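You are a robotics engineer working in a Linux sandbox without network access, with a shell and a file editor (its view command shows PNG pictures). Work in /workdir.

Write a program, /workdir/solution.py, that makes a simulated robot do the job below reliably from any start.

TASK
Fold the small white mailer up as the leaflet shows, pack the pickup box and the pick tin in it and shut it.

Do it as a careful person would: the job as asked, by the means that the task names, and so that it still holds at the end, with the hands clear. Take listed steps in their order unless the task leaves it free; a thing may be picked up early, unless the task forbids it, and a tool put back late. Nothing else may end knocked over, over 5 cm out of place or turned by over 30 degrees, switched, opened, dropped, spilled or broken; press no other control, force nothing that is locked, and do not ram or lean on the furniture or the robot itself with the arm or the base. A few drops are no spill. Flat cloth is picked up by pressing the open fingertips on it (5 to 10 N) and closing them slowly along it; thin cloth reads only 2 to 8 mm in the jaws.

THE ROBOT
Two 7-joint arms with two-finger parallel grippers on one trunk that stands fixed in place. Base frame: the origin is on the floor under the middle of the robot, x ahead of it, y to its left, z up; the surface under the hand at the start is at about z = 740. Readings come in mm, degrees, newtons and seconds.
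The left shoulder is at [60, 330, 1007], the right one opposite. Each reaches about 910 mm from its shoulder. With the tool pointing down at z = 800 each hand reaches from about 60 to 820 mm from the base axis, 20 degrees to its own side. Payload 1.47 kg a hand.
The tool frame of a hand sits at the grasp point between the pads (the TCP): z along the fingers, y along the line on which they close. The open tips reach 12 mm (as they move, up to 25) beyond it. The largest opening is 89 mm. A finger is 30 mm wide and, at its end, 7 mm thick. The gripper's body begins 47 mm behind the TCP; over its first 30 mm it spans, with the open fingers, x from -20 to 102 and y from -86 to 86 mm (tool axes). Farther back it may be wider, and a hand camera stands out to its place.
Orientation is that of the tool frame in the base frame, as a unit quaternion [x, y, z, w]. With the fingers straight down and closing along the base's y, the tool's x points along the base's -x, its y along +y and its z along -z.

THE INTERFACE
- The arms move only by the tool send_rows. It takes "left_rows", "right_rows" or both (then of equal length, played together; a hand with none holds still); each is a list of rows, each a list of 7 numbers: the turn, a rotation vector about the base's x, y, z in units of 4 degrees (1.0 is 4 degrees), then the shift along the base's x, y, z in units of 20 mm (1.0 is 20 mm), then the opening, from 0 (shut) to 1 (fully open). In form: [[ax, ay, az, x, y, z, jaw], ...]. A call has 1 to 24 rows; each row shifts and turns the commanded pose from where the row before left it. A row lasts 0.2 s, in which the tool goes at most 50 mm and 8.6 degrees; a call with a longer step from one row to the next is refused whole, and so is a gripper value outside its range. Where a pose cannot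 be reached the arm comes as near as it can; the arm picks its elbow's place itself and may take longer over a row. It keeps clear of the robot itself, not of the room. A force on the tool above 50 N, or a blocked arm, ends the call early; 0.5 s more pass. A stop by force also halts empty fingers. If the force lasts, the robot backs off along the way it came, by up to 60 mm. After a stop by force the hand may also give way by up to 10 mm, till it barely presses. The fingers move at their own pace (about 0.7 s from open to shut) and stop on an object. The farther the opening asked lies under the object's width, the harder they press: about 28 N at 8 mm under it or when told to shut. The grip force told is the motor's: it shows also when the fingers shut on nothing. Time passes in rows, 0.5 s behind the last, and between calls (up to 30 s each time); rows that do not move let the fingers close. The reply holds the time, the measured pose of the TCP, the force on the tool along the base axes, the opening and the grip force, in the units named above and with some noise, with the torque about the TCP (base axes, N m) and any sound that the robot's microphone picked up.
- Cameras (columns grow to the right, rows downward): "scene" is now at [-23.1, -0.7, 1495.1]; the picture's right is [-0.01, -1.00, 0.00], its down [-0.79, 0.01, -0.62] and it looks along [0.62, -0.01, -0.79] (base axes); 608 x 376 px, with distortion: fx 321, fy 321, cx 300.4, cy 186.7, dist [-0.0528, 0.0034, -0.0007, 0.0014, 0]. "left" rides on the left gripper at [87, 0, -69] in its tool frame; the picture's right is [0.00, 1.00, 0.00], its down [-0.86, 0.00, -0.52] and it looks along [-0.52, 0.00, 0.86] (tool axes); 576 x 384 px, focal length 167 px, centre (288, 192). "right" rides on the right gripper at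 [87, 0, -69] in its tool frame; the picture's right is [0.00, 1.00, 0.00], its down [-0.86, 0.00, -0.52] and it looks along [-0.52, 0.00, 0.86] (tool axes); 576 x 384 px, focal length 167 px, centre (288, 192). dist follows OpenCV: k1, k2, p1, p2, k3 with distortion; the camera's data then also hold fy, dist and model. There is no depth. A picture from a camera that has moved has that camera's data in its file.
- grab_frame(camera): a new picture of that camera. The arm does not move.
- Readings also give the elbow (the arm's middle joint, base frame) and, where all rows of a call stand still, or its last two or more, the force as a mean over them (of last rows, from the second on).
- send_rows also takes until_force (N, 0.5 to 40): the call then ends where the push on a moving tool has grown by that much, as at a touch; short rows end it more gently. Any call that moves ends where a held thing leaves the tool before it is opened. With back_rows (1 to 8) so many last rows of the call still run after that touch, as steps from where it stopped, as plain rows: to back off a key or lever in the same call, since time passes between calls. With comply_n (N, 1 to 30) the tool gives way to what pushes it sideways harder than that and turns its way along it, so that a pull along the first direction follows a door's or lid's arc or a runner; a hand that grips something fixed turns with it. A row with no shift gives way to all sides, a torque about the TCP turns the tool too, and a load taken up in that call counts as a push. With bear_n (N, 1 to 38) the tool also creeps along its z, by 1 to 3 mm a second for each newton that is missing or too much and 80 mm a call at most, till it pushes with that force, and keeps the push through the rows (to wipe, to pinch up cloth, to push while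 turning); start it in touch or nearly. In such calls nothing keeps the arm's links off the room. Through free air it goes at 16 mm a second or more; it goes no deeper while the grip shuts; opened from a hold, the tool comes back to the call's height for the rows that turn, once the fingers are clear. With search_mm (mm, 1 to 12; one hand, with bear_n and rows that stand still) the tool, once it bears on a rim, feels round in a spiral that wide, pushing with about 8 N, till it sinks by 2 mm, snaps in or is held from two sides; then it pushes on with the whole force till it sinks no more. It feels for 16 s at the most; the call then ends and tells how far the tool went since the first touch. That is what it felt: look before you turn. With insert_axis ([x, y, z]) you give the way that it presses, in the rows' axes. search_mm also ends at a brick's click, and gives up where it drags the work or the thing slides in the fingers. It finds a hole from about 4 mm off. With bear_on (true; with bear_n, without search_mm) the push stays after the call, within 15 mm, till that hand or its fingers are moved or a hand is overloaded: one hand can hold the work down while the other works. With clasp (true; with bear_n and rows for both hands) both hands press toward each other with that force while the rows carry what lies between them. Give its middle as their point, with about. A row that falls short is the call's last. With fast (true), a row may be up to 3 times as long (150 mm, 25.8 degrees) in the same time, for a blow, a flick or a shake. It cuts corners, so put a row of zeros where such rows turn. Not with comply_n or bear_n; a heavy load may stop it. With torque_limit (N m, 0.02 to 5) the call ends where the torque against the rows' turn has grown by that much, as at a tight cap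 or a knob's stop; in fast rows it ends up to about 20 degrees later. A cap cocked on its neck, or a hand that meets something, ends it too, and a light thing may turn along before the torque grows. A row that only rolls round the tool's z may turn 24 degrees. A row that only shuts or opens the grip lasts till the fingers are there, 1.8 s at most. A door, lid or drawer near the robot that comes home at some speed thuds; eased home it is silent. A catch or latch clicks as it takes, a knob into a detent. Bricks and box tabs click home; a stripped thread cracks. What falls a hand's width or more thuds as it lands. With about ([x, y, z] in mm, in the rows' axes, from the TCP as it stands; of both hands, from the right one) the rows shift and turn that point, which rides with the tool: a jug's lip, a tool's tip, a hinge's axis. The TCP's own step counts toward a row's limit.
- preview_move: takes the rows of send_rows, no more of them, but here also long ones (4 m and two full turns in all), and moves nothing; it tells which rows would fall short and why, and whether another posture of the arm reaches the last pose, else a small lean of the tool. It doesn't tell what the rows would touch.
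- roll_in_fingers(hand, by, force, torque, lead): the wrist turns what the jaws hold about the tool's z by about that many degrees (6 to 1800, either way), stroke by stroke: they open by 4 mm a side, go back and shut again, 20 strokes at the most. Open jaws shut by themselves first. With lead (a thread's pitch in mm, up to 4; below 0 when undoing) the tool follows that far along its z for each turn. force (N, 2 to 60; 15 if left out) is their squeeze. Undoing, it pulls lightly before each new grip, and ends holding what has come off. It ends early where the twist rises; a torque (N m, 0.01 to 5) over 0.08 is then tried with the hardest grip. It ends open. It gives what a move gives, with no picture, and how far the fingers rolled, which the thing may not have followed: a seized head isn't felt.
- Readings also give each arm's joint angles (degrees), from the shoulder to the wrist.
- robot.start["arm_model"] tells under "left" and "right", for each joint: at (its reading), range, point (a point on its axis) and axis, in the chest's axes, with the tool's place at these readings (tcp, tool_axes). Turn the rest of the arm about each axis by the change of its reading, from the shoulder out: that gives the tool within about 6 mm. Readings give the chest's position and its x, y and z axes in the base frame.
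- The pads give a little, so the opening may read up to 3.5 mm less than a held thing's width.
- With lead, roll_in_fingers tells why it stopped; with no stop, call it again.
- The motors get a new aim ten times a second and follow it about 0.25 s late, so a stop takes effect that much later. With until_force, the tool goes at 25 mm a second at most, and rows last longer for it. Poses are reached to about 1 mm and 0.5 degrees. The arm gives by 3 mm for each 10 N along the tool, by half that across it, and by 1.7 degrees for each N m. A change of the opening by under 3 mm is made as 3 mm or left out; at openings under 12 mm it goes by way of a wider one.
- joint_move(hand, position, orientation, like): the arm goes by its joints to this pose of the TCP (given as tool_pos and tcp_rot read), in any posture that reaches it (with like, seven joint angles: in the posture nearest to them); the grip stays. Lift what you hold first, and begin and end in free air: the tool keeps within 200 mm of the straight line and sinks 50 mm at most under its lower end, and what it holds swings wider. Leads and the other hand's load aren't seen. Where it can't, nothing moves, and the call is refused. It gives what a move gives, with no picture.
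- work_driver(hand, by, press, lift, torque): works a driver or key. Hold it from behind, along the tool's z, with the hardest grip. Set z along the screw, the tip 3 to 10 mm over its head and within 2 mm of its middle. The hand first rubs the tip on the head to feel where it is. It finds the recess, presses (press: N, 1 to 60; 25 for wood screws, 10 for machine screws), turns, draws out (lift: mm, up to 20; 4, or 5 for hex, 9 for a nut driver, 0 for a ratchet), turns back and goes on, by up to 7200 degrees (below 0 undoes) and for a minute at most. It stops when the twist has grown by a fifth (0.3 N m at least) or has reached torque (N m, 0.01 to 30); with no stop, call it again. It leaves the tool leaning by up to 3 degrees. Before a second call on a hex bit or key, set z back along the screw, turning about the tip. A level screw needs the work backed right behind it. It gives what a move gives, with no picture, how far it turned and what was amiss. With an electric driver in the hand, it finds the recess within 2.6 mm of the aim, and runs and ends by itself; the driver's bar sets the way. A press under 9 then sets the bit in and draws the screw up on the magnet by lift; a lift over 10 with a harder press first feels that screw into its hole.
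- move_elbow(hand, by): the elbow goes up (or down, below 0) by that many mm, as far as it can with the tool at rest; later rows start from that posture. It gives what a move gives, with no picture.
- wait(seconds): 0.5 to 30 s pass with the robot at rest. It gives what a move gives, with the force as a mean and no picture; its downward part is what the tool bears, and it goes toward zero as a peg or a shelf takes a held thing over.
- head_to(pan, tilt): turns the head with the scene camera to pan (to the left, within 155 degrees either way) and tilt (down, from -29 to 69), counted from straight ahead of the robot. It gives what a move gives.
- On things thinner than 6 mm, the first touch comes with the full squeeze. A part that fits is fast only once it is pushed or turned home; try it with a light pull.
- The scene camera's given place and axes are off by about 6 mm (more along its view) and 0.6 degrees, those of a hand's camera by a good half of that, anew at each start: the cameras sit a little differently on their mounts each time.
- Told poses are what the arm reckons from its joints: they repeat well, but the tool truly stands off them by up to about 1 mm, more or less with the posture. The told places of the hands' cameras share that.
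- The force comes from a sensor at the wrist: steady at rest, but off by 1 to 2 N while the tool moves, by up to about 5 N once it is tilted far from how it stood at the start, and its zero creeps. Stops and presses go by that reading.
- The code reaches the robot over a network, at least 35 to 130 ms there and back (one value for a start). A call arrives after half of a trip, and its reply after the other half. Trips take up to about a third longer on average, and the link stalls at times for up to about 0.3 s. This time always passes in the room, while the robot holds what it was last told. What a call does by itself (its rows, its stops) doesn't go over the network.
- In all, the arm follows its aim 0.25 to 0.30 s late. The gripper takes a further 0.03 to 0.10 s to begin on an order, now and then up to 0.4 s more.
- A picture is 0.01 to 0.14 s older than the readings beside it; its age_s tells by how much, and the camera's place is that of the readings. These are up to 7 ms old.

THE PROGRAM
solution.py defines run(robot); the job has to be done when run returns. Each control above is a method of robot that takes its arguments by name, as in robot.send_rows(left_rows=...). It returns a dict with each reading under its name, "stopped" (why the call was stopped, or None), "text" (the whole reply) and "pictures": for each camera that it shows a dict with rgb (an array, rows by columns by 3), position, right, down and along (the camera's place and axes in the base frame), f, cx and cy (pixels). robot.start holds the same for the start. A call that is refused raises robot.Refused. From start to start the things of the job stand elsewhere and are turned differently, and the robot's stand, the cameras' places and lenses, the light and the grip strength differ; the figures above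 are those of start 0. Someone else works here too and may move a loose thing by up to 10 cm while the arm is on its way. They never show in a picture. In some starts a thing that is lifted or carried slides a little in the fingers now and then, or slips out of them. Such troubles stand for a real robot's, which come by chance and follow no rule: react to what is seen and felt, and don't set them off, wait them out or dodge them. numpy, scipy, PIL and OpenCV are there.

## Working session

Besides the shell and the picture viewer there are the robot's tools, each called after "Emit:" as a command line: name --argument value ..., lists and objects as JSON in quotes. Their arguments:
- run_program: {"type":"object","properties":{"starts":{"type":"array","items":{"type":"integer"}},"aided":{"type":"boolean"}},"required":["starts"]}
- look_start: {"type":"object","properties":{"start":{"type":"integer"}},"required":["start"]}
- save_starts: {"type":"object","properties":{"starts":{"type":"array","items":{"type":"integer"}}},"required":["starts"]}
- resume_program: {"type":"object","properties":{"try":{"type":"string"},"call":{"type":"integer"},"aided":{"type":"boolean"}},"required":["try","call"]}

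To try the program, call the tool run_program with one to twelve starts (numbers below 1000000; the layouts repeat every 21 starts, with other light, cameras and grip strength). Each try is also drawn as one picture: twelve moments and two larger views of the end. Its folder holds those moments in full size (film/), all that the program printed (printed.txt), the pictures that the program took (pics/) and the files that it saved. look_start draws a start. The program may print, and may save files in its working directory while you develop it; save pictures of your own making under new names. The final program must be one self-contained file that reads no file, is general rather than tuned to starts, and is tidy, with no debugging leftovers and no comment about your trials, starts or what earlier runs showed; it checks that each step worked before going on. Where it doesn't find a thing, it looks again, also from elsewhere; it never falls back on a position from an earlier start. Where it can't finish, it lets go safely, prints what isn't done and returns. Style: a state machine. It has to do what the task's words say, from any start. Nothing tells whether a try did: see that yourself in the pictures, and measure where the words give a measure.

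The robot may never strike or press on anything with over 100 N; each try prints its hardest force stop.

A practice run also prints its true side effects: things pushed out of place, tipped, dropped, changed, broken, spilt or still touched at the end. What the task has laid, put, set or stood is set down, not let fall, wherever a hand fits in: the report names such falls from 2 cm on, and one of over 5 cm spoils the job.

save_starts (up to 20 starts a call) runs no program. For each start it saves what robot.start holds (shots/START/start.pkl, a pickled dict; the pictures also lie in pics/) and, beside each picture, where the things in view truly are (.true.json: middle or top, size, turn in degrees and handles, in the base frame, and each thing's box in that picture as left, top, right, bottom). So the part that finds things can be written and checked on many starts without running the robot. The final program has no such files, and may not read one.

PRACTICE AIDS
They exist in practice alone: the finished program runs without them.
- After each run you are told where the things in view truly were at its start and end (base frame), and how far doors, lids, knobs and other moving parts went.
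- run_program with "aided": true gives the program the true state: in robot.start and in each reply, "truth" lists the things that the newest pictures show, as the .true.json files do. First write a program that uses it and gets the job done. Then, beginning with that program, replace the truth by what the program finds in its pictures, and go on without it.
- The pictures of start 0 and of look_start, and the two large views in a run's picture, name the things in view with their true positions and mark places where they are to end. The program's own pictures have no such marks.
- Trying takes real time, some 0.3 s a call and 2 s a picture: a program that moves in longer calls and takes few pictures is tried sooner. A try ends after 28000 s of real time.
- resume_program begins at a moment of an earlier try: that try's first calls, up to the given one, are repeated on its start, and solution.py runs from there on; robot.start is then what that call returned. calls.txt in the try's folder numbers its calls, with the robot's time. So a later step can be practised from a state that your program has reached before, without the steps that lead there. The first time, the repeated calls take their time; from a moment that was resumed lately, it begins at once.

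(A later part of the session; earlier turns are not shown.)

```bash
cd /workdir && for s in 25 32; do python3 lg.py 068_start$s -v | grep -n -B3 -A3 ">> stop" | cut -c1-260; done
```

```text
91-72 lift_lid:1259  |l -20,-0,5 F-2,2,17 |R 179,-0,200 F0,-0,0 w52.8 # M@447,29,-80,0 T=-0 B=41 L=11
92-===== BACK_WALL after call 72 L=11 B=41 F=1
93-73 back_wall:1266  |l -20,-0,5 F-0,2,16 |R 156,-0,33 F0,-0,0 #
94:74 back_wall:1267>crease:1036  |l -21,1,6 F-3,0,3 |R 20,4,36 F3,-2,6 # M@447,36,-79,0 B=132 L=-11 rbe=-1 rfe=1 >> stopped in row 16 (left hand): the force on the tool passed its limit at 50 N 
95-75 back_wall:1267>crease:1036  |L -21,2,5 F-3,4,18 |R 16,4,30 F9,-2,20 # B=139 L=-26 lbe=-7 rbe=-7
96-76 back_wall:1267>crease:1040  |l -21,2,5 F-3,4,18 |R 13,4,27 F10,-5,26 # B=145 L=-38 lbe=-21 rbe=-21
97-77 back_wall:1267>crease:1042  |l -21,1,5 F-3,3,19 |R 120,-2,37 F0,-0,0 # L=-14 B=73 rbe=-8 lbe=-8
--
265-208 right_wall:1475>raise_side_wall:1401 right #
266-209 right_wall:1475>raise_side_wall:1402  |l -52,43,22 F1,1,5 w2.7 |R -2,-77,80 F-1,-1,1 w50.2 # ri=11 rt=53
267-210 right_wall:1476>roll_inner_wall:1415  |l -52,43,22 F1,0,5 w2.7 |R -2,-71,67 F-0,-1,2 w53.2 # M@473,-6,742,-2,0 rt=68
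268:211 right_wall:1476>roll_inner_wall:1417  |R -2,-72,10 F-1,-0,1 w35.7 # M@472,-6,-2,0 ri=53 rt=99 >> stopped in row 10 (right hand): the held thing left the tool
269-212 right_wall:1476>roll_inner_wall:1417  |L -52,42,22 F3,2,2 w3.0 |R -0,-73,11 F-2,-1,-1 w36.1 # M@473,-6,742,-1,0
270-213 right_wall:1476>roll_inner_wall:1419  |l -52,42,22 F2,3,3 w3.0 |R 0,-86,16 F-2,-2,-4 w9.5 # M@473,-6,743,-1,1 ri=108 rt=72 B=88
271-214 right_wall:1476>roll_inner_wall:1421  |l -54,42,21 F-0,2,4 w2.7 |R 0,-84,12 F0,-2,-0 w14.1 # M@471,-6,742,-2,0 ri=99 ro=90 rt=80
--
298-238 pack_box:1527>pack:1511  |L 1,16,78 F-0,0,-1 w42.2 # box@476,10,824,178,0
299-239 pack:1512>lower:1155  |L 1,16,8 F-1,1,3 w42.2 # box@476,10,753,178,0
300-240 pack_box:1527>pack:1520  |L 12,17,10 F-0,0,-1 w42.2 # M@480,-6,-2,0 box@487,11,756,178,0
301:241 pack:1521>lower:1155  |L 11,16,8 F-0,0,0 w42.2 # box@486,10,753,178,0 >> stopped in row 1 (left hand): touchne, as far along as the tool got
302-242 pack:1522>release:1160  |L 11,16,45 F-0,1,0 w50.2 # box@486,10,752,178,0
303-243 lies_inside:1491>look_from_above:1486  |L -0,-0,130 F-0,0,0 w88.9 #
304-244 locate:957 left #
--
338-   fit ['right'] 49 481,-5,-2 share 0.83
339-   locate: err 0.9,0.6,0.4 before 0.8,0.5,0.1
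340-270 pack_tin:1549>pack:1511  |R 5,-15,78 F-0,0,0 w49.0 # tin@486,-21,822,60,0
341:271 pack:1512>lower:1155  |R 6,-15,7 F-0,0,1 w49.0 # tin@486,-22,751,60,0 >> stopped in row 15 (right hand): touchne, as far along as the tool got
342-272 pack:1522>release:1160  |R 5,-16,45 F-0,-0,-0 w58.1 #
343-273 lies_inside:1491>look_from_above:1486  |R -0,0,130 F-0,0,0 w88.9 #
344-274 locate:957 right #
29-22 make_room:1098>pick:1135  |R 0,0,4 F-0,-0,0 w50.0 # tin@517,-208,748,10,0
30-23 turn_blank:1173>make_room:1100  |R 1,0,19 F0,-0,-0 w50.0 # tin@516,-208,763,10,0
31-24 turn_blank:1173>make_room:1102  |R 0,-0,19 F0,-0,-1 w50.0 # tin@572,-268,763,10,0
32:25 set_down:1165>lower:1155  |R -0,-0,4 F0,-0,0 w50.0 # tin@572,-269,748,10,0 >> stopped in row 4 (right hand): touchne, as far along as the tool got
33-26 set_down:1166>release:1160  |R 0,-0,42 F0,-0,-0 w58.1 #
34-27 set_down:1167>park:1001  |R -1,-270,250 F0,0,0 w58.1 #
35-28 set_down:1167>park:1003 joint_move |r -0,-270,250 F0,0,0 w58.1 #
--
48-   fit ['left', 'right'] 51 477,59,15 share 0.89
49-   locate: err -0.6,-1.7,0.4 before -0.7,-1.0,0.3
50-38 turn_blank:1190  |L -74,143,0 F-1,0,2 |R 74,-142,1 F0.0,0.0,1 # M@477,60,742,15,0
51:39 turn_blank:1192  |L 2,150,0 F-1,1,1 |R -30,-164,1 F-1,-1,1 # M@465,48,742,-17,0 rbe=1 >> stopped in row 9 (left hand): the force on the tool passed its limit at 50 N 
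52-40 turn_blank:1192  |L 108,39,0.0 F2,2,2 |R -186,-76,-2 F-2,-1,0 # M@444,31,742,-80,0
53-41 turn_blank:1194  |L -82,150,149 F0,-0,-1 |R 81,-149,149 F-0,0,-0 # M@444,30,742,-80,0
54-42 locate:957 left #
--
87-68 lift_lid:1259  |l -20,-1,4 F-1,-0,17 |R 179,0,200 F0,-0,-0 w53.2 # M@444,30,-80,0 T=-0 B=40
88-===== BACK_WALL after call 68 L=10 B=40 F=1
89-69 back_wall:1266  |l -20,-1,4 F0,0.0,17 |R 156,1,33 F1,-0,-0 #
90:70 back_wall:1267>crease:1036  |R 18,6,36 F2,-1,6 # M@445,38,-78,0 B=132 L=-11 lbe=-1 rbe=-1 rfe=1 >> stopped in row 16 (left hand): the force on the tool passed its limit at 50 N 
91-71 back_wall:1267>crease:1036  |L -22,1,4 F-6,1,18 |R 16,5,31 F8,-0,20 # B=138 L=-25 lbe=-5 rbe=-5
92-72 back_wall:1267>crease:1040  |l -22,1,4 F-5,1,18 |R 14,6,27 F9,-3,24 # B=144 L=-36 lbe=-18 rbe=-18
93-73 back_wall:1267>crease:1040  |l -22,1,4 F-6,1,18 |R 12,5,24 F9,-4,30 # B=149 L=-46 lbe=-33 rbe=-33
--
297-239 pack:1501>pick:1133  |L -0,-0,1 F0,-0,0 w68.0 #
298-240 pack:1501>pick:1135  |L 0,-1,6 F0,-0,-0 w42.1 # box@596,488,750,-110,0
299-241 pack_box:1527>pack:1503  |L 0,-0,38 F0,-0,-0 w42.1 # box@596,489,782,-110,0
300:242 pack_box:1527>pack:1509  |L 40,281,38 F-0,0.0,-0 # box@547,376,749,-128,0 >> stopped in row 8 (left hand): the held thing left the tool
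301-!!!!! SETBACK the thing slipped out of the fingers
302-243 let_go:1024  |L 39,280,127 F-0,0,-0 w11.9 #
303-244 let_go:1024  |R -53,-269,250 F0,0,0 w69.9 #
--
354-   fit ['left'] 49 467,-4,1 share 0.94
355-   locate: err -0.2,-0.0,0.4 before -0.3,0.5,0.5
356-288 pack_box:1527>pack:1511  |L 1,15,78 F0,-0,0 w42.1 # box@468,11,822,-179,0
357:289 pack:1512>lower:1155  |L 0,14,8 F1,-0,0 w42.1 # M@468,-4,1,0 box@468,10,752,-179,0 >> stopped in row 15 (left hand): touchne, as far along as the tool got
358-290 pack_box:1527>pack:1520  |L 11,15,10 F-0,0,-1 w42.1 # M@472,-4,1,0 box@478,11,755,-179,0
359-291 pack:1521>lower:1155  |L 10,15,8 F1,-2,2 w42.1 # box@477,11,752,-179,0
360-292 pack:1522>release:1160  |L 10,16,46 F0,-0,0 w50.0 #
--
396-   fit ['right'] 49 472,-3,1 share 0.91
397-   locate: err -0.3,-1.3,0.2 before -0.2,-0.8,0.3
398-320 pack_tin:1549>pack:1511  |R 5,-16,78 F-0,0,-0 w50.0 # tin@478,-19,822,56,0
399:321 pack:1512>lower:1155  |R 6,-16,6 F0,0,1 w50.0 # tin@479,-19,751,56,0 >> stopped in row 15 (right hand): touchne, as far along as the tool got
400-322 pack:1522>release:1160  |R 6,-16,45 F0,0,0 w58.1 # box@477,45,752,-179,0
401-323 lies_inside:1491>look_from_above:1486  |R -1,1,131 F-0,0,0 w88.8 #
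402-324 locate:957 right #
```

```bash
cd /workdir && sed -n 470,590p src/p5_job.py
```

```text
        self.loose.add("back")
        arms.go(RIGHT, *(Way(radial(angle, radius), upright(Y, X, lean), step=25) for angle, radius, lean in (
            (55, 181, 30), (70, 181, 18), (85, 181, 6), (100, 181, -4), (108, 181, -7), (95, 179, -3), (80, 178, 10),
            (62, 177, 28))))
        arms.go(RIGHT, Way(jaw=53), Way(radial(58, 235)))
        return State.BACK_WALL

    def back_wall(self):
        arms = self.arms
        if arms.force(LEFT)[2] < 8 and not self.hold_for_back_wall():
            return self.state
        arms.go(RIGHT, Way((260, 0, 150), upright(Y, X, 42), 0), Way((230, 0, 60)), behind((150, 0, 38), X, 42, step=40))
        self.crease(RIGHT, 1, 0, (60, 80, 100), (163, 170, 176))
        self.folds.update({"back": 73, "lid": -17} | {("back ear", side): -16 for side in HANDS})
        arms.move({LEFT: [Way((-30, 0, 30)), Way((-135, 0, 70), upright(Y))],
                   RIGHT: [Way(), Way((200, 0, 110)), Way((220, 0, 270), upright(Y))]})
        return State.LIFT_FRONT

    def look_along_the_middle(self):
        self.park(LEFT, self.mailer.yaw + 90)
        self.arms.move({LEFT: [Way((-150, 28, 150), upright(Y), 0)], RIGHT: [Way((190, -20, 270), upright(Y), 0)]})
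        return self.locate(*HANDS)

    def lift_front(self):
        """Tips the mailer back by its flap, so that the left hand can pinch the front wall and bend it up."""
        arms = self.arms
        if "front" in self.folds:
            return State.FRONT_WALL
        if self.make_room(self.look_along_the_middle()):
            return self.state

        def on_flap_end(tipped, clear=0):
            point = vec(89, 0, 165) + clear * vec(sind(34), 0, cosd(34))
            return Way(54 * X + turn(Y, tipped) @ point, upright(Y, X, 34 + tipped), step=15)

        def on_wall(tipped, angle, radius=38):
            crease = vec(54 - 108 * cosd(tipped), -28, 2.5 + 108 * sind(tipped))
            return Way(crease + radius * vec(-cosd(angle), 0, sind(angle)), upright(Y, -X, 90 - angle), step=15)

        arms.move({RIGHT: [on_flap_end(0, 70).but(jaw=60, step=40), on_flap_end(0)],
                   LEFT: [on_wall(23, 23, 100).but(jaw=50, step=40)]})
        self.pinch(RIGHT, "flap")
        arms.go(RIGHT, *map(on_flap_end, (9, 18, 27)))
        arms.go(LEFT, on_wall(23, 23))
        self.pinch(LEFT, "front wall")
        arms.go(RIGHT, Way(jaw=50, rows=3), on_flap_end(27, 60), Way((240, 0, 200)), Way((220, 0, 270), upright(Y)))
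        self.folds["front"] = 58
        self.loose.add("front")
        arms.go(LEFT, on_wall(15, 35), on_wall(7, 48), *(on_wall(0, angle) for angle in (60, 80, 100, 120, 100, 80, 62)))
        arms.go(LEFT, Way(jaw=40, rows=3), on_wall(0, 62, 120))
        return State.FRONT_WALL

    def front_wall(self):
        arms = self.arms
        if self.make_room(self.look_along_the_middle()):
            return self.state
        arms.go(RIGHT, Way((15, 28, 270)), Way((15, 28, 100)))
        arms.hold_down(RIGHT, (20, 28, CARD), upright(Y), 23, (-6, 0))
        self.confirm(LEFT)
        arms.go(LEFT, Way((-150, -50, 50), upright(Y, -X, 42), 0), on_end_wall(-1, -50, 30, 42, step=25))
        self.crease(LEFT, -1, -50, (45, 60, 80, 100), (163,))
        self.folds.update({"front": 80} | {("front ear", side): -28 for side in HANDS})
        arms.move({LEFT: [Way(), Way((-110, -50, 100), upright(Y), 40)],
                   RIGHT: [Way((10, 28, 60)), Way((10, 28, 270))]})
        return State.SQUARE_UP

    def grip_front_wall(self, hand, lean):
        """Pinches the front wall from above, which also sets it upright; gives the waypoint of the grip."""
        grip = Way(vec(-54, hand * 42, 22), upright(hand * Y, hand * Y, lean))
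        self.arms.go(hand, Way(grip.tip - 8 * X - 85 * grip.rot[:, 2], grip.rot, 50), Way(grip.tip - 8 * X, step=20),
                     grip.but(jaw=0, rows=3))
        require(1.5 < self.arms.width(hand) < 6, "the front wall is not in the jaws")
        self.folds["front"] = 90
        return grip

    def leave_front_wall(self, hand):
        tip, rot, *_ = self.arms.aim(hand)
        self.arms.go(hand, Way(jaw=30), Way(rows=2), Way(tip - 70 * rot[:, 2], step=25))

    def square_up(self):
        """Draws the mailer by its front wall to where it stands square before the robot."""
        arms, goal = self.arms, self.layout.square
        arms.move({LEFT: [Way((-110, 45, 150), upright(Y), 40)], RIGHT: [Way((150, -120, 270), upright(Y), 0)]})
        self.locate(*HANDS)
        grip = self.grip_front_wall(LEFT, 0)
        arms.go(LEFT, *(self.carried(grip, self.mailer.toward(goal, share)) for share in np.linspace(0, 1, 12)[1:]))
        self.mailer = arms.frame = goal
        self.leave_front_wall(LEFT)
        return State.RIGHT_EARS

    # ---- the ears and the side walls

    def look_from_both_sides(self):
        """Locates the mailer with both hands free, after moving aside whatever is in the way."""
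        for _ in range(3):
            self.park_both()
            self.arms.move({hand: [self.lookout(hand)] for hand in HANDS})
            if not self.make_room(self.locate(*HANDS)):
                break

    def nudge_ears(self, side):
        """Pushes both ears in as far as they will stay, since an ear that stands out jams the side wall."""
        self.arms.go(side, Way((0, side * 150, 25), upright(side * Y), 36), Way((0, side * 84, 25), step=15),
                     Way((0, side * 150, 40)))

    def ears(self, side, following):
        arms = self.arms
        self.look_from_both_sides()
        self.steady(-side)
        self.confirm(side)
        for end in (1, -1):
            arms.go(side, Way((end * 60, side * 190, 100), on_ear(side, end, 0).rot, 0),
                    Way((end * 108, side * 185, 45)), Way((end * 108, side * 124, 30)),
                    *(on_ear(side, end, angle) for angle in (0, 30, 60, 90, 120, 145, 163)))
            arms.go(side, *(on_ear(side, end, angle, 20) for angle in (145, 120, 90, 65)),
                    Way((end * 25, side * 150, 45)), Way((0, side * 170, 100)))
        self.nudge_ears(side)
        arms.move({side: [self.lookout(side)], -side: [Way((0, -side * 45, 60)), Way((0, -side * 90, 130))]})
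        self.folds.update({"front": 81, "back": 73, ("front ear", side): 80, ("back ear", side): 80})
        views = self.locate(side)
        require(all(self.bare(views, {(ear, side): -10}) for ear in ("front ear", "back ear")), "an ear still stands out")
```

```bash
cd /workdir && cat src/p1_base.py src/p2_arms.py
```

```text
"""Folds the small white mailer as its leaflet shows, packs the pickup box and the pick tin, and shuts it.

Lengths are in mm, angles in degrees, forces in N. Most moves are written in the mailer's frame: its origin
lies on the table under the middle of the base, u (x) points to the lid, v (y) to the left and z up;
w is the distance from the middle toward the side that is being worked on.
"""
import math
import re
from collections import Counter
from dataclasses import dataclass
from enum import Enum, auto
from typing import NamedTuple

import cv2
import numpy as np
from scipy.optimize import least_squares
from scipy.spatial.transform import Rotation

TABLE = 740.0
X, Y, Z = np.eye(3)
LEFT, RIGHT = 1, -1
HANDS = (LEFT, RIGHT)
NAME = {LEFT: "left", RIGHT: "right"}


class Setback(Exception):
    """A step did not work out."""


def require(condition, complaint):
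    if not condition:
        raise Setback(complaint)


# ---------------------------------------------------------------- geometry

def vec(*values):
    return np.array(values, float)


def unit(v):
    return np.asarray(v, float) / np.linalg.norm(v)


def sind(angle):
    return math.sin(math.radians(angle))


def cosd(angle):
    return math.cos(math.radians(angle))


def wrap(angle, period=360):
    return (angle + period / 2) % period - period / 2


def heading(angle):
    return vec(cosd(angle), sind(angle), 0)


def turn(axis, angle):
    return cv2.Rodrigues(unit(axis) * math.radians(angle))[0]


class Place(NamedTuple):
    """A frame that lies on the table."""
    x: float
    y: float
    yaw: float = 0.0

    @property
    def axes(self):
        return turn(Z, self.yaw)

    def to_base(self, points):
        return np.asarray(points, float) @ self.axes.T + vec(self.x, self.y, TABLE)

    def to_local(self, points):
        return (np.asarray(points, float) - vec(self.x, self.y, TABLE)) @ self.axes

    def toward(self, other, share):
        return Place(self.x + share * (other.x - self.x), self.y + share * (other.y - self.y),
                     self.yaw + share * wrap(other.yaw - self.yaw))

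    def distance(self, other):
        return math.hypot(other.x - self.x, other.y - self.y)


# ---------------------------------------------------------------- the things

CARD = 3.0
RIM = 62.0


def mailer_cut():
    """The blank's panels: name -> (parent, point on the crease, direction of the crease, outline when flat)."""
    def across(half):
        return half + [(u, -v) for u, v in reversed(half)]

    cut = {
        "base": (None, None, None, across([(-54, 88.2), (54, 88.2)])),
        "front": ("base", (-54, 0), Y, across([(-101.5, 0.1), (-104.5, 8), (-112.4, 11), (-112.4, 85), (-54, 85)])),
        "back": ("base", (54, 0), -Y, across([(54, 85), (113.2, 85)])),
        "lid": ("back", (113.2, 0), -Y, across([(113.2, 77.2), (218, 77.2)])),
        "flap": ("lid", (218, 0), -Y, across([(218, 72), (253.5, 72), (264.5, 65.5), (270, 54)])),
    }
    ear = [(56.5, 85), (110, 85), (109.5, 108), (95.3, 134.5), (56.5, 134.5)]
    wing = [(115, 77.2), (118, 87.5), (124, 98.5), (134, 109), (147, 119.5), (159, 126.5), (193, 126.5), (211, 77.2)]
    for s in HANDS:
        for name, parent, w, outline in (
                ("front ear", "front", 85, [(-u, v) for u, v in ear]),
                ("back ear", "back", 85, ear),
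                ("wing", "lid", 77.2, wing),
                ("outer", "base", 88.2, [(-55.3, 88.2), (55.3, 88.2), (55.3, 147.5), (-55.3, 147.5)]),
                ("top", ("outer", s), 147.2, [(-51.3, 147.2), (51.3, 147.2), (51.3, 154.1), (-51.3, 154.1)]),
                ("inner", ("top", s), 154.1, [(-51.8, 154.1), (51.8, 154.1), (47.8, 211), (-47.8, 211)])):
            cut[name, s] = (parent, (0, s * w), s * X, [(u, s * v) for u, v in outline])
    return cut


CUT = mailer_cut()


class Face(NamedTuple):
    """A flat face of a thing."""
    corners: np.ndarray
    normal: np.ndarray
    firm: bool = True  # Its edges are known well enough to measure the thing's place by.
    plain: bool = True  # It shows the thing's own tint, not the glow of the table.


def mailer_faces(folds, loose=()):
    """Both faces of each panel, with the creases bent by the angles in folds. Loose panels may stand otherwise."""
    poses, faces = {}, []
    for name, (parent, point, axis, outline) in CUT.items():
        rot, shift, firm = poses.get(parent, (np.eye(3), vec(0, 0, CARD / 2), True))
        if folds.get(name):
            bend, pivot = turn(axis, folds[name]), vec(*point, 0)
            rot, shift = rot @ bend, rot @ (pivot - bend @ pivot) + shift
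        firm = firm and name not in loose
        poses[name] = rot, shift, firm
        middle = np.c_[outline, np.zeros(len(outline))] @ rot.T + shift
        for normal in (rot[:, 2], -rot[:, 2]):
            plain = normal[2] > 0.5 or normal @ (middle.mean(0) - RIM / 2 * Z) < 0
            faces += [Face(middle + side * CARD / 2 * normal, normal, firm, plain) for side in ((1,) if plain else (1, -1))]
    return faces


def prism_faces(outline, bottom, top):
    low, high = (np.c_[outline, np.full(len(outline), z)] for z in (bottom, top))
    return [Face(high, Z)] + [Face(np.array([low[i - 1], low[i], high[i], high[i - 1]]),
                                   unit(np.cross(low[i] - low[i - 1], Z))) for i in range(len(low))]


@dataclass(eq=False)
class Item:
    """A thing to be packed. Its own x runs along the fingers' width, its y across the jaws."""
    name: str
    faces: list
    tint: tuple  # range of its warmth, see View
    mark: str  # the colour that nothing else has
    width: float
    radius: float
    yaws: tuple  # the turns in which it looks different


BOX = Item("pickup box", prism_faces([(46, 21), (-46, 21), (-46, -21), (46, -21)], 0, 19), (-9, -0.25), "teal",
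           42, 50, tuple(range(-180, 0, 10)))
TIN = Item("pick tin", prism_faces([25 * heading(a)[:2] for a in range(0, 360, 15)], 8, 16), (0.2, 9), "orange",
           50, 25, (0,))
CARD_TINT = (-9, -0.2)


# ---------------------------------------------------------------- moving

TIP = 24.0  # from the TCP to the ends of the shut fingers
OPEN = 89.0
JOINT_STIFFNESS = vec(430, 520, 800, 800, 400, 400, 400)  # N m / rad


class Way(NamedTuple):
    """A waypoint: where the ends of the shut fingers are, the tool's axes and the opening. None: as before."""
    tip: object = None
    rot: object = None
    jaw: float = None
    step: float = 40.0  # the longest row
    rows: int = 1  # the fewest rows

    def but(self, **changes):
        return self._replace(**changes)


def tool(along, camera):
    """Tool axes with the fingers along one direction and the camera's side toward another."""
    z = unit(along)
    x = unit(camera - z * np.dot(camera, z))
    return np.column_stack([x, np.cross(z, x), z])


def upright(camera, toward=X, lean=0):
    """Fingers down, with the wrist leaning toward a direction."""
    return turn(np.cross(Z, toward), lean) @ tool(-Z, camera)


def shortfall(jaw):
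    """How far the finger ends draw back at this opening."""
    return 54.3 - math.sqrt(55 ** 2 - (jaw / 2 - 8.5) ** 2)


def jaws_at(point, rot, jaw, step=40.0):
    """The waypoint that has the middle between the open finger ends at this point."""
    return Way(np.asarray(point, float) + shortfall(jaw) * rot[:, 2], rot, jaw, step)


def against(point, normal, rot, step=40.0):
    """The waypoint at which the shut fingers rest at this point on a face with this normal."""
    a, b = rot[:, 0] @ normal, rot[:, 1] @ normal
    offset = 15 * math.tanh(5 * a) * rot[:, 0] + 7 * math.tanh(5 * b) * rot[:, 1]
    return Way(point + offset + normal * (15 * abs(a) + 7 * abs(b) - offset @ normal), rot, 0, step)


class Chain:
    """The kinematics of one arm in the base frame."""

    def __init__(self, start, hand):
        model, origin, axes = start["arm_model"][NAME[hand]], start["chest position"], np.array(start["chest axes"])
        self.zero, self.range = np.array(model["at"]), np.array(model["range"])
        self.points, self.axes = np.array(model["point"]) @ axes + origin, np.array(model["axis"]) @ axes
        self.tcp = np.array(model["tcp"]) @ axes + origin
        self.rot = Rotation.from_matrix((np.array(model["tool_axes"]) @ axes).T).as_matrix()
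        self.hand = hand

    def forward(self, joints):
        """The TCP, the tool's axes, and a point on each joint's axis and its direction."""
        rot, shift, points, axes = np.eye(3), np.zeros(3), np.zeros((7, 3)), np.zeros((7, 3))
        for i in range(7):
            points[i], axes[i] = rot @ self.points[i] + shift, rot @ self.axes[i]
            bend = turn(axes[i], joints[i] - self.zero[i])
            rot, shift = bend @ rot, bend @ (shift - points[i]) + points[i]
        return rot @ self.tcp + shift, rot @ self.rot, points, axes

    def posture(self, tcp, rot):
        """Joint angles for this pose with the elbow up and the wrist unflipped."""
        camera = self.hand * math.degrees(math.atan2(rot[1, 0], rot[0, 0]))
        wanted = vec(0, 20, 15, 110, 0, 50, wrap(camera + 35) - 15)
        joints = wanted.copy()
        for k in range(60):
            at, axes_now, points, axes = self.forward(joints)
            error = np.r_[(tcp - at) / 300, cv2.Rodrigues(rot @ axes_now.T)[0].ravel()]
            jacobian = np.vstack([np.cross(axes, at - points).T / 300, axes.T])
            inverse = jacobian.T @ np.linalg.inv(jacobian @ jacobian.T + 1e-3 * np.eye(6))
            change = inverse @ error + (k < 45) * 0.3 * (np.eye(7) - inverse @ jacobian) @ np.radians(wanted - joints)
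            joints += np.degrees(change * min(1, 0.4 / (np.abs(change).max() + 1e-9)))
            joints = np.clip(joints, self.range[:, 0] + 2, self.range[:, 1] - 2)
        return joints


class Arms:
    """Moves both arms along waypoints that are given in a frame on the table."""

    def __init__(self, robot):
        self.robot, self.reply = robot, robot.start
        self.frame = Place(0, 0)
        self.chains = {hand: Chain(robot.start, hand) for hand in HANDS}
        self.ordered = {hand: self.measured(hand) for hand in HANDS}
        self.jaws = {hand: self.width(hand) for hand in HANDS}
        self.clicks = 0
        self.adrift = set()  # hands whose commanded pose is known only roughly, since they were stopped under load

    def reading(self, hand, name):
        return np.asarray(self.reply[f"{NAME[hand]}_{name}"], float)

    def measured(self, hand):
        return self.reading(hand, "tool_pos"), Rotation.from_quat(self.reading(hand, "tcp_rot")).as_matrix()

    def width(self, hand):
        return float(self.reading(hand, "width"))

    def force(self, hand):
        return self.reading(hand, "contact_force") @ self.frame.axes

    def local(self, tcp, rot):
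        return self.frame.to_local(tcp + TIP * rot[:, 2]), self.frame.axes.T @ rot

    def in_base(self, way):
        rot = self.frame.axes @ way.rot
        return self.frame.to_base(way.tip) - TIP * rot[:, 2], rot

    def aim(self, hand):
        """The waypoint that the hand was last sent to."""
        return Way(*self.local(*self.ordered[hand]), self.jaws[hand])

    def tip(self, hand):
        """Where the hand's finger ends are."""
        return self.local(*self.measured(hand))[0]

    def give(self, hand, force):
        """How far the arm gives way to this force on the finger ends."""
        tcp, rot, points, axes = self.chains[hand].forward(self.reading(hand, "joint angles"))
        jacobian = (np.cross(axes, tcp + TIP * rot[:, 2] - points) @ self.frame.axes).T / 1000
        return 1000 * (jacobian / JOINT_STIFFNESS) @ jacobian.T @ force

    def rows_for(self, routes):
        """Cuts the hands' routes into rows that keep step with each other."""
        now, rows = {hand: self.aim(hand) for hand in routes}, []
        for k in range(max(map(len, routes.values()))):
            legs, count = {}, 1
            for hand, route in routes.items():
                way, old = route[k] if k < len(route) else Way(), now[hand]
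                new = Way(*(old[i] if way[i] is None else way[i] for i in range(3)))
                shift, spin = np.asarray(new.tip, float) - old.tip, Rotation.from_matrix(new.rot @ old.rot.T)
                legs[hand], now[hand] = (old, shift, spin.as_rotvec(), new.jaw), new.but(tip=old.tip + shift)
                count = max(count, way.rows, math.ceil(np.linalg.norm(shift) / way.step - 1e-6),
                            math.ceil(math.degrees(spin.magnitude()) / 7 - 1e-6))
            rows += [{hand: Way(old.tip + shift * i / count, cv2.Rodrigues(spin * i / count)[0] @ old.rot, jaw)
                      for hand, (old, shift, spin, jaw) in legs.items()} for i in range(1, count + 1)]
        return rows

    def send(self, rows, **options):
        """Plays up to 24 rows. If they end early, gives the reason, the hand concerned and the rows played."""
        lists, poses = {}, [self.ordered]
        for row in rows:
            poses.append(poses[-1] | {hand: self.in_base(way) for hand, way in row.items()})
            for hand, way in row.items():
                (tcp, rot), (old_tcp, old_rot) = poses[-1][hand], poses[-2][hand]
                spin = np.degrees(Rotation.from_matrix(rot @ old_rot.T).as_rotvec())
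                lists.setdefault(f"{NAME[hand]}_rows", []).append(
                    np.r_[spin / 4, (tcp - old_tcp) / 20, np.clip(way.jaw / OPEN, 0, 1)].tolist())
        self.reply = self.robot.send_rows(**lists, **options)
        text = self.reply["text"]
        self.clicks += text.count("click")
        end = (re.search(r"stopped in row (?P<row>\d+) \((?P<hand>\w+) hand", text)
               or re.search(r"(?P<hand>\w+) hand out of reach.*?row (?P<row>\d+)", text))
        played = int(end["row"]) if end else len(rows)
        self.ordered = poses[played]
        self.jaws.update({hand: way.jaw for hand, way in rows[max(played - 1, 0)].items()})
        if not end and not self.reply["stopped"]:
            return None
        hand = RIGHT if end and end["hand"] == NAME[RIGHT] else LEFT
        if not self.reply["stopped"]:
            reason, halted = "reach", [hand]
        elif "as much as was asked" in text:
            reason, halted = "touch", list(rows[0])
        else:
            reason, halted = "loss" if "held thing" in text else "block", HANDS
        self.ordered.update({hand: self.measured(hand) for hand in halted})
        self.adrift.update(halted)
        return reason, hand, played

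    def settle(self, hand):
        """In free air a hand stands where it was sent, which tells its commanded pose again."""
        if hand in self.adrift:
            self.ordered[hand] = self.measured(hand)
            self.adrift.remove(hand)

    def move(self, routes, holding=False, grazing=False, **options):
        """Takes the hands along their routes (hand -> waypoints). True if until_force ended the move."""
        rows, jolts = self.rows_for(routes), 0
        while rows:
            before = {hand: self.aim(hand) for hand in HANDS}
            bearing = [hand for hand in HANDS if hand not in routes and np.linalg.norm(self.force(hand)) > 8]
            stop = self.send(rows[:24], **options)
            if not stop:
                rows = rows[24:]
                continue
            reason, hand, played = stop
            if reason == "touch":
                return True
            if reason == "reach":
                miss = np.linalg.norm(self.tip(hand) - rows[played - 1][hand].tip)
                require(miss < 25, f"the {NAME[hand]} hand cannot reach that far")
                rows = self.leading_to(rows[played:], {})
                continue
            # The move goes on after a jolt to a hand that rubs on the work, or when loose card left the jaws.
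            jolts += reason == "block"
            rubbing = hand in bearing or (grazing and np.linalg.norm(self.force(hand)) < 12)
            require(reason == "loss" or (jolts < 3 and rubbing), f"the {NAME[hand]} hand was blocked")
            require(not holding or hand not in routes, "the thing slipped out of the fingers")
            rows = self.leading_to(rows[max(played - 1 - (reason == "block"), 0):],
                                   {hand: before[hand].but(step=4) for hand in HANDS if hand not in routes})
        for hand in routes:
            if np.linalg.norm(self.tip(hand) - self.aim(hand).tip) > 10 + 1.5 * np.linalg.norm(self.force(hand)):
                self.adrift.add(hand)
                raise Setback(f"the {NAME[hand]} hand fell short of its aim")
        return False

    def leading_to(self, rows, still):
        """These rows, behind those that take the hands at rest back to their places and the others to the first row."""
        if not rows:
            return []
        lead = self.rows_for({hand: [Way()] * len(still) + [way] for hand, way in rows[0].items()}
                             | {hand: [way] for hand, way in still.items()})
        return lead + [lead[-1] | row for row in rows[1:]]

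    def go(self, hand, *ways, **options):
        return self.move({hand: ways}, **options)

    def shift(self, hand, by, step=40.0, **options):
        return self.go(hand, Way(self.aim(hand).tip + by, step=step), **options)

    def unwound(self, hand):
        """The tool's axes after a roll that takes the last joint well away from its ends."""
        joints = self.reading(hand, "joint angles")
        axis = self.chains[hand].forward(joints)[3][6] @ self.frame.axes
        return turn(axis, np.clip(joints[6], -100, 100) - joints[6]) @ self.aim(hand).rot

    def repose(self, hand, way):
        """Takes a hand in free air to this waypoint, by its joints unless its posture is already about right."""
        tcp, rot = self.in_base(way)
        joints = self.chains[hand].posture(tcp, rot)
        if np.abs(joints - self.reading(hand, "joint angles")).max() > 35:
            self.reply = self.robot.joint_move(hand=NAME[hand], position=tcp.tolist(), like=joints.tolist(),
                                               orientation=Rotation.from_matrix(rot).as_quat().tolist())
            self.ordered[hand] = self.measured(hand) if self.reply["stopped"] else (tcp, rot)
            self.adrift.discard(hand)
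            require(not self.reply["stopped"], "a hand was blocked")
        else:
            self.go(hand, way)

    def push(self, hand, force, zero, along=np.eye(3), enough=lambda: False):
        """Leans the fingers on what they touch until they exert this force, as far as it lies along these axes."""
        size = np.linalg.norm(force)
        for _ in range(4):
            missing = along.T @ along @ (force + self.force(hand) - zero)
            if np.linalg.norm(missing) < max(1.2, 0.12 * size) or enough():
                break
            self.shift(hand, self.give(hand, missing * min(1, size / np.linalg.norm(missing))), step=4)
        return (zero - self.force(hand)) @ force / size

    def press(self, hand, point, rot, force, sideways=(0, 0)):
        """Presses the shut fingers down on the card at this point, but no deeper than it gives; tells how hard."""
        tip = np.asarray(point, float) + (15 * abs(rot[2, 0]) + 1.5 * abs(rot[2, 1])) * Z
        self.go(hand, Way(tip + 22 * Z, rot, 0), Way(tip + 9 * Z, step=14))
        zero = self.force(hand)
        self.go(hand, Way(tip + 3 * Z), Way(tip - Z, step=2), Way(tip - self.give(hand, force * Z), step=6))
        return self.push(hand, vec(*sideways, -force), zero, enough=lambda: self.tip(hand)[2] < tip[2] - 3)

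    def hold_down(self, hand, point, rot, force, sideways=(0, 0)):
        require(self.press(hand, point, rot, force, sideways) > force / 2 and self.tip(hand)[2] < point[2] + 14,
                "the fingers did not come to bear on the mailer")
```

```bash
cd /workdir && cat src/p3_eyes.py src/p4_plan.py
```

```text
# ---------------------------------------------------------------- seeing

FRINGE = 0.4  # pixels by which a colour spreads beyond its edge


class Chart:
    """A grid over the table's plane; rows run along x and columns along y."""

    def __init__(self, x_range, y_range, cell):
        self.low, self.cell = vec(x_range[0], y_range[0]), cell
        self.x, self.y = np.meshgrid(np.arange(*x_range, cell), np.arange(*y_range, cell), indexing="ij")
        self.points = np.stack([self.x, self.y, np.full(self.x.shape, TABLE)], -1)

    def cells(self, points):
        return ((np.asarray(points)[..., :2] - self.low) / self.cell)[..., ::-1]

    def cover(self, outlines):
        return painted(self.x.shape, [self.cells(outline) for outline in outlines])


def painted(shape, outlines):
    """A mask of the polygons, which are given as (column, row)."""
    mask = np.zeros(shape, np.uint8)
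    for outline in outlines:
        cv2.fillPoly(mask, [np.round(np.clip(outline, -5000, 5000) * 16).astype(np.int32)], 1, shift=4)
    return mask


def grown(mask, cells):
    return cv2.dilate(mask, cv2.getStructuringElement(cv2.MORPH_ELLIPSE, (2 * cells + 1, 2 * cells + 1)))


def sampled(image, pixels, outside=np.nan):
    flat = np.asarray(pixels, np.float32).reshape(-1, pixels.shape[-2], 2)
    values = cv2.remap(image.astype(np.float32), flat, None, cv2.INTER_LINEAR, borderValue=outside)
    return values.reshape(pixels.shape[:-1])


class View:
    """A picture. Its warmth is log(red / blue) less that of the wooden table: card is colder, the tin warmer."""

    def __init__(self, camera, picture, mounts, edge=None):
        self.camera, self.picture, self.mounts = camera, picture, mounts
        self.position = np.asarray(picture["position"], float)
        self.axes = Rotation.from_matrix([picture["right"], picture["down"], picture["along"]]).as_matrix()
        self.rgb = cv2.GaussianBlur(picture["rgb"].astype(np.float32), (0, 0), 0.6) + 2
        self.edge = edge or table_edge(self)
        table = self.project(Chart((self.edge + 15, self.edge + 290), (-450, 450), 6).points)
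        self.warmth, self.green = np.log(self.rgb[..., 0] / self.rgb[..., 2]), np.log(self.rgb[..., 1] / self.rgb[..., 0])
        warmth, green, red = (sampled(image, table) for image in (self.warmth, self.green, self.rgb[..., 0]))
        require(np.isfinite(warmth).sum() > 100, "the table is out of the camera's view")
        lit = red > 0.6 * np.nanpercentile(red, 80)
        wood = lit & (np.abs(warmth - np.percentile(warmth[lit], 80)) < 0.12)
        self.warmth -= np.median(warmth[wood])
        self.green -= np.median(green[wood])
        self.brightness = self.rgb.max(-1) / np.median(red[wood])
        self.dark = (self.brightness < 0.27) & (self.green < 0.55)

    def project(self, points, mount=None):
        """Pixels of points in the base frame; mount tells how the camera sits off its told pose."""
        mount = self.mounts[self.camera] if mount is None else mount
        local = (points - self.position) @ (cv2.Rodrigues(np.radians(mount[3:]))[0] @ self.axes).T + mount[:3]
        depth = np.maximum(local[..., 2], 1)
        x, y = local[..., 0] / depth, local[..., 1] / depth
        lens = self.picture
        if lens.get("dist") is not None:
            k1, k2, p1, p2, k3 = lens["dist"]
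            r = np.minimum(x * x + y * y, 3)
            scale = 1 + r * (k1 + r * (k2 + r * k3))
            x, y = (x * scale + 2 * p1 * x * y + p2 * (r + 2 * x * x),
                    y * scale + p1 * (r + 2 * y * y) + 2 * p2 * x * y)
        return np.stack([lens["cx"] - 0.5 + lens["f"] * x, lens["cy"] - 0.5 + lens.get("fy", lens["f"]) * y], -1)

    def tinted(self, tint):
        return (self.warmth > tint[0]) & (self.warmth < tint[1]) & ~self.dark

    def wooden(self):
        return self.tinted((-0.16, 0.25))

    def marked(self, mark):
        """The pixels in the colour that tells an item from all else on the table."""
        if mark == "teal":
            return (self.green > 0.3) & ~self.dark
        return (self.green < -0.08) & (self.brightness > 0.5)

    def shows_on_card(self, mark, region):
        """Whether a mark is there in a region of white card, on which colours look paler."""
        green = self.green[(region > 0) & ~self.dark]
        return len(green) > 200 and np.mean((green - np.median(green)) * (1 if mark == "teal" else -1) > 0.13) > 0.03

    def spot(self, item, near, span):
        """Where an item lies within span (x, y) of near, and the match. Its shape in the picture depends on its place."""
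        for reach in (span, (30, 30)):
            near = self.search(item.faces, item.tint, near, reach, item.yaws, 2.5, item.mark)[0]
        yaws = near.yaw + np.linspace(-8, 8, 9) if len(item.yaws) > 1 else item.yaws
        return self.search(item.faces, item.tint, near, (5, 5), yaws, 2.5 if self.camera == "scene" else 1, item.mark)

    def shows_whole(self, item, place):
        pixels = self.project(place.to_base(item.faces[0].corners))
        return bool((pixels > 10).all() and (pixels < np.subtract(self.dark.shape[::-1], 10)).all())

    def covering(self, outline):
        """The pixels within a polygon in the base frame, as far as it lies before the camera."""
        points = np.vstack([np.linspace(a, b, 30) for a, b in zip(outline, np.roll(outline, -1, 0))])
        ahead = points[(points - self.position) @ self.axes[2] > 15]
        return painted(self.dark.shape, [self.project(ahead)] if len(ahead) else [])

    def facing(self, faces, place):
        eye = place.to_local(self.position)
        return sorted((face for face in faces if (eye - face.corners[0]) @ face.normal > 0),
                      key=lambda face: -np.linalg.norm(eye - face.corners.mean(0)))

    def silhouette(self, faces, place):
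        return painted(self.dark.shape, [self.project(place.to_base(face.corners)) for face in faces])

    def outline(self, faces, place):
        """Points on the firm edges where the thing's tint ends, and the normals in the picture that point out of it."""
        points, ahead, plain, mask = [], [], [], np.zeros(self.dark.shape)
        for face in self.facing(faces, place):
            mask[self.silhouette([face], place) > 0] = 1 if face.plain else -1
            for a, b in zip(face.corners, np.roll(face.corners, 1, 0)) if face.firm else ():
                count = max(1, round(np.linalg.norm(b - a) / 5))
                points += [a + (b - a) * (k + 0.5) / count for k in range(count)]
                ahead += [unit(b - a)] * count
                plain += [face.plain] * count
        points = np.array(points)
        pixels = self.project(place.to_base(points))
        along = self.project(place.to_base(points + ahead)) - pixels
        normals = along[:, ::-1] * (1, -1) / (np.linalg.norm(along, axis=1, keepdims=True) + 1e-9)
        plus, minus = (sampled(mask, pixels[:, None] + normals[:, None] * k * vec(2, 3.5, 5)[:, None]) for k in (1, -1))
        outward, inward = ((inside[:, 0] > 0.8) & np.where(plain, np.abs(outside).max(1) < 0.2, outside[:, 0] < -0.8)
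                           for inside, outside in ((minus, plus), (plus, minus)))
        keep = outward | inward
        return points[keep], (normals * np.where(outward, 1, -1)[:, None])[keep]

    def edges(self, pixels, normals, tint, span):
        """How far out along each normal the tint gives way to the table: nan where it doesn't, inf where hidden."""
        offsets = np.arange(-span - 2, span + 2.01, 0.5)
        probes = pixels[:, None] + normals[:, None] * offsets[:, None]
        sign = 1 if tint[1] < 0 else -1
        warmth = sampled(self.warmth, probes) * sign
        rise = np.nan_to_num(warmth[:, 6:-2] - warmth[:, 2:-6])
        rise[~(np.abs(warmth[:, 8:]) < 0.2)] = 0
        best = np.argmax(rise - 0.06 * np.abs(offsets[4:-4]) / span, 1)
        found = np.full(len(pixels), np.nan)
        for i in np.flatnonzero(rise[np.arange(len(best)), best] > 0.12):
            slope = np.diff(warmth[i, best[i]:best[i] + 9])
            if np.isfinite(slope).all():
                found[i] = np.average(offsets[best[i]:best[i] + 8] + 0.25, weights=np.maximum(slope, 0) ** 2) - FRINGE
        near = probes[:, np.abs(offsets) <= 3]
        found[~(sampled(self.dark, near).max(1) < 0.3)] = np.inf
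        return found

    def search(self, faces, tint, near, span, yaws, cell=5, mark=None):
        """Where, within span (x, y) of near, a patch of that tint has the thing's shape, and the match (1 at best)."""
        size = max(np.abs(face.corners).max() for face in faces) * 1.2 + 40
        low, high = np.subtract(near[:2], span), np.add(near[:2], span)
        chart = Chart((low[0] - size, high[0] + size), (low[1] - size, high[1] + size), cell)
        stencil = Chart((near.x - size, near.x + size), (near.y - size, near.y + size), cell)
        pixels = self.project(chart.points)
        marked = self.marked(mark) if mark else np.zeros_like(self.dark)
        patch, table, colour = (sampled(mask, pixels, 0) for mask in (self.tinted(tint) | marked, self.wooden() & ~marked, marked))

        def share(image, mask):
            return cv2.matchTemplate(np.float32(image), np.float32(mask / mask.sum()), cv2.TM_CCORR)

        best = (-1, near)
        for yaw in yaws:
            place = Place(near.x, near.y, yaw)
            shape = stencil.cover([self.shadow(place.to_base(face.corners)) for face in faces])
            match = share(patch, shape & grown(1 - shape, 6)) * share(table, grown(shape, 4) - shape)
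            if mark:
                match *= np.minimum(share(colour * (chart.x > self.edge), shape) / 0.15, 1)
            _, score, _, (column, row) = cv2.minMaxLoc(match)
            best = max(best, (score, Place(low[0] + row * cell, low[1] + column * cell, yaw)))
        return best[1], best[0]

    def shadow(self, points):
        """Where the rays through these points meet the table."""
        drop = np.maximum(self.position[2] - points[:, 2:], 20)
        return self.position + (points - self.position) * (self.position[2] - TABLE) / drop


def fit(views, faces, tint, place, calibrate=False):
    """Lays the thing's outline on the edges in the views; gives its place and the share of the outline found there.

    With calibrate the cameras' mounts are fitted too, and kept if the outline is found.
    """
    mounts = dict(views[0].mounts)
    free = sorted({view.camera for view in views}) if calibrate else []
    spread = np.array([[6, 6, 6, 0.6, 0.6, 0.6] if camera == "scene" else [4, 4, 4, 0.4, 0.4, 0.4]
                       for camera in free]).ravel()
    guess = np.r_[place, np.zeros(len(spread))]

    def unpack(values):
        return Place(*values[:3]), mounts | {camera: values[3 + 6 * i:9 + 6 * i] for i, camera in enumerate(free)}

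    def misfit(values, marks):
        at, fitted = unpack(values)
        errors = [((view.project(at.to_base(points), fitted[view.camera]) - pixels) * normals).sum(1)
                  for view, points, pixels, normals in marks]
        return np.concatenate(errors + [values[3:] / spread * 0.5, (values[:3] - place) * 0.01])

    outlines = [view.outline(faces, place) for view in views]
    for span in (12, 8, 4, 3, 2):
        at, fitted = unpack(guess)
        marks, visible = [], 0
        for view, (points, normals) in zip(views, outlines):
            if len(points):
                pixels = view.project(at.to_base(points), fitted[view.camera])
                found = view.edges(pixels, normals, tint, span / 2 + 1 if view.camera == "scene" else span)
                good = np.isfinite(found)
                marks.append((view, points[good], (pixels + normals * np.nan_to_num(found, posinf=0)[:, None])[good],
                              normals[good]))
                visible += np.sum(~np.isinf(found))
        if sum(len(mark[1]) for mark in marks) < 12:
            return place, 0.0
        guess = least_squares(misfit, guess, loss="cauchy", f_scale=span / 4, args=(marks,), max_nfev=15).x
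    share = np.sum(np.abs(misfit(guess, marks)[:-3 - len(spread)]) < 1.3) / visible
    at, fitted = unpack(guess)
    if calibrate and share > 0.6:
        views[0].mounts.update(fitted)
    return at, share


def table_edge(view):
    """The x of the table's front edge, where the bright top begins."""
    chart = Chart((250, 620), (-350, 350), 2)
    red = sampled(view.rgb[..., 0], view.project(chart.points))
    return chart.x[2 + np.argmax(np.nanmedian(red[4:] - red[:-4], 1)), 0]


# ---------------------------------------------------------------- where to work

def rectangle(u0, u1, v0, v1):
    return np.array([(u0, v0, 0), (u1, v0, 0), (u1, v1, 0), (u0, v1, 0)], float)


# The room that the mailer and the fingers take on the table, and that the hands take above it.
SIDE_WALLS = rectangle(-56, 56, -213, 213)
BLANK = [SIDE_WALLS, rectangle(-113, 212, -130, 130), rectangle(212, 270, -72, 72)]
ROOM_TURNED = BLANK + [rectangle(270, 345, -25, 25), rectangle(-170, -112, -70, 50), rectangle(-100, 100, -160, 160)]
ROOM_SQUARE = [SIDE_WALLS, rectangle(-125, 190, -200, 200), rectangle(-22, 22, -250, 250)]
AIR_TURNED = [rectangle(270, 380, -40, 60), rectangle(-120, -30, 100, 180), rectangle(-330, -112, -70, 60)]
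AIR_SQUARE = [rectangle(-60, 125, -340, 340)]

TURNED_YAW = -80  # With the lid pointing to the right, its far edge is within reach.
SHOULDERS = {hand: vec(60, 330 * hand) for hand in HANDS}


class Slide(NamedTuple):
    """A move of the flat blank with a finger in each of two opposite inner corners of its outline."""
    start: Place
    end: Place
    corners: dict


class Layout:
    """The table with what stands on it, and the places chosen for the work."""

    def __init__(self, view, edge, blank, items):
        self.edge, self.blank = edge, blank
        self.chart = Chart((edge + 15, edge + 520), (-680, 680), 4)
        wood = sampled(view.wooden(), view.project(self.chart.points), 0) > 0.5
        known = self.chart.cover([blank.to_base(outline) for outline in BLANK] + [
            view.shadow(place.to_base(face.corners)) for item, place in items.items() for face in item.faces])
        self.taken = cv2.morphologyEx(np.uint8(~wood & (grown(known, 4) == 0)), cv2.MORPH_OPEN, np.ones((4, 4)))
        self.free = cv2.distanceTransform(1 - self.taken, cv2.DIST_L2, 5) * self.chart.cell
        self.turned, self.square = min(self.choices(), key=lambda places: self.cost(*places, items))

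    def choices(self):
        turned_x, square_x = (float(np.clip(500, self.edge + least, self.edge + most))
                              for least, most in ((78, 115), (60, 140)))
        square_ys = (0,) if square_x < 490 else (-20, 0, 20)
        for y in range(-60, 121, 15):
            if y < 0 or np.linalg.norm((turned_x, y) - SHOULDERS[RIGHT]) < 610:
                yield from ((Place(turned_x, y, TURNED_YAW), Place(square_x, square_y)) for square_y in square_ys)

    def cost(self, turned, square, items):
        room = self.room(self.blank, turned, square)
        air = self.swept(AIR_TURNED, turned) | self.swept(AIR_SQUARE, square)
        crowding = np.maximum(20 - self.free[(room | air) > 0], 0).sum() / 20
        in_way = sum(self.overlaps(room, item, place) for item, place in items.items())
        return crowding + 12 * in_way + 0.15 * abs(square.y) + 0.05 * abs(turned.y - 30)

    def swept(self, outlines, start, end=None):
        places = [start.toward(end, share) for share in np.linspace(0, 1, 12)] if end else [start]
        return self.chart.cover([place.to_base(outline) for place in places for outline in outlines])

    def room(self, flat, turned, square):
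        """The room needed from now on; flat and turned are None once the mailer has left these places."""
        room = self.swept(ROOM_SQUARE, square)
        if turned:
            room |= self.swept(ROOM_TURNED, turned) | self.swept([SIDE_WALLS], turned, square)
        if flat:
            room |= self.swept(BLANK, flat, turned)
        return room

    def footprint(self, item, place):
        return self.chart.cover([place.to_base(item.faces[0].corners)])

    def overlaps(self, room, item, place):
        return bool((grown(self.footprint(item, place), 1) & room).any())

    def spot_for(self, item, place, hand, room):
        """The nearest place for an item that is clear of this room and leaves space for the hand."""
        clear = cv2.distanceTransform(1 - room, cv2.DIST_L2, 5) * self.chart.cell
        x, y = self.chart.x, self.chart.y
        good = ((clear > item.radius + 20) & (self.free > item.radius + 45) & (x > self.edge + 70)
                & (np.hypot(x - SHOULDERS[hand][0], y - SHOULDERS[hand][1]) < 660) & (hand * y > 0))
        require(good.any(), f"there is no room for the {item.name}")
        nearest = np.argmin(np.where(good, np.hypot(x - place.x, y - place.y), np.inf))
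        return Place(x.flat[nearest], y.flat[nearest], place.yaw)

    def strain(self, slide):
        """By how much a slide comes too near to the limits of the table or the arms."""
        places = [slide.start.toward(slide.end, share) for share in np.linspace(0, 1, 7)]
        paths = {hand: np.array([place.to_base(slide.corners[hand])[:2] for place in places]) for hand in HANDS}
        worst = max(paths[RIGHT][:, 1] - paths[LEFT][:, 1] - 10)
        for hand, path in paths.items():
            # A finger may slide off the table's edge, but would catch on it on the way back.
            catching = np.minimum(self.edge + 8 - path[:-1, 0], 5 * (path[-1, 0] - path[:-1, 0]))
            worst = max(worst, *catching, *(np.linalg.norm(path - SHOULDERS[hand], axis=1) - 700))
        return worst

    def best_slide(self, start, end):
        slides = [Slide(start, end, {hand: hand * vec(u, v, 0) for hand in HANDS})
                  for v in (140, -140) for u in (-71, 71)]
        return min(slides, key=self.strain)

    def next_slide(self, start):
        """A slide to the turned place, or to a place on the way if no pair of corners serves all along."""
        direct = self.best_slide(start, self.turned)
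        if self.strain(direct) <= 0:
            return direct
        stops = [Place(self.edge + x, start.toward(self.turned, 0.5).y, start.toward(self.turned, share).yaw)
                 for x in range(110, 201, 15) for share in (0, 0.25, 0.5, 0.75, 1)]

        def worst(slide):
            return max(self.strain(slide), self.strain(self.best_slide(slide.end, self.turned)))

        first = min((self.best_slide(start, stop) for stop in stops), key=worst)
        return first if worst(first) < self.strain(direct) - 5 else direct
```

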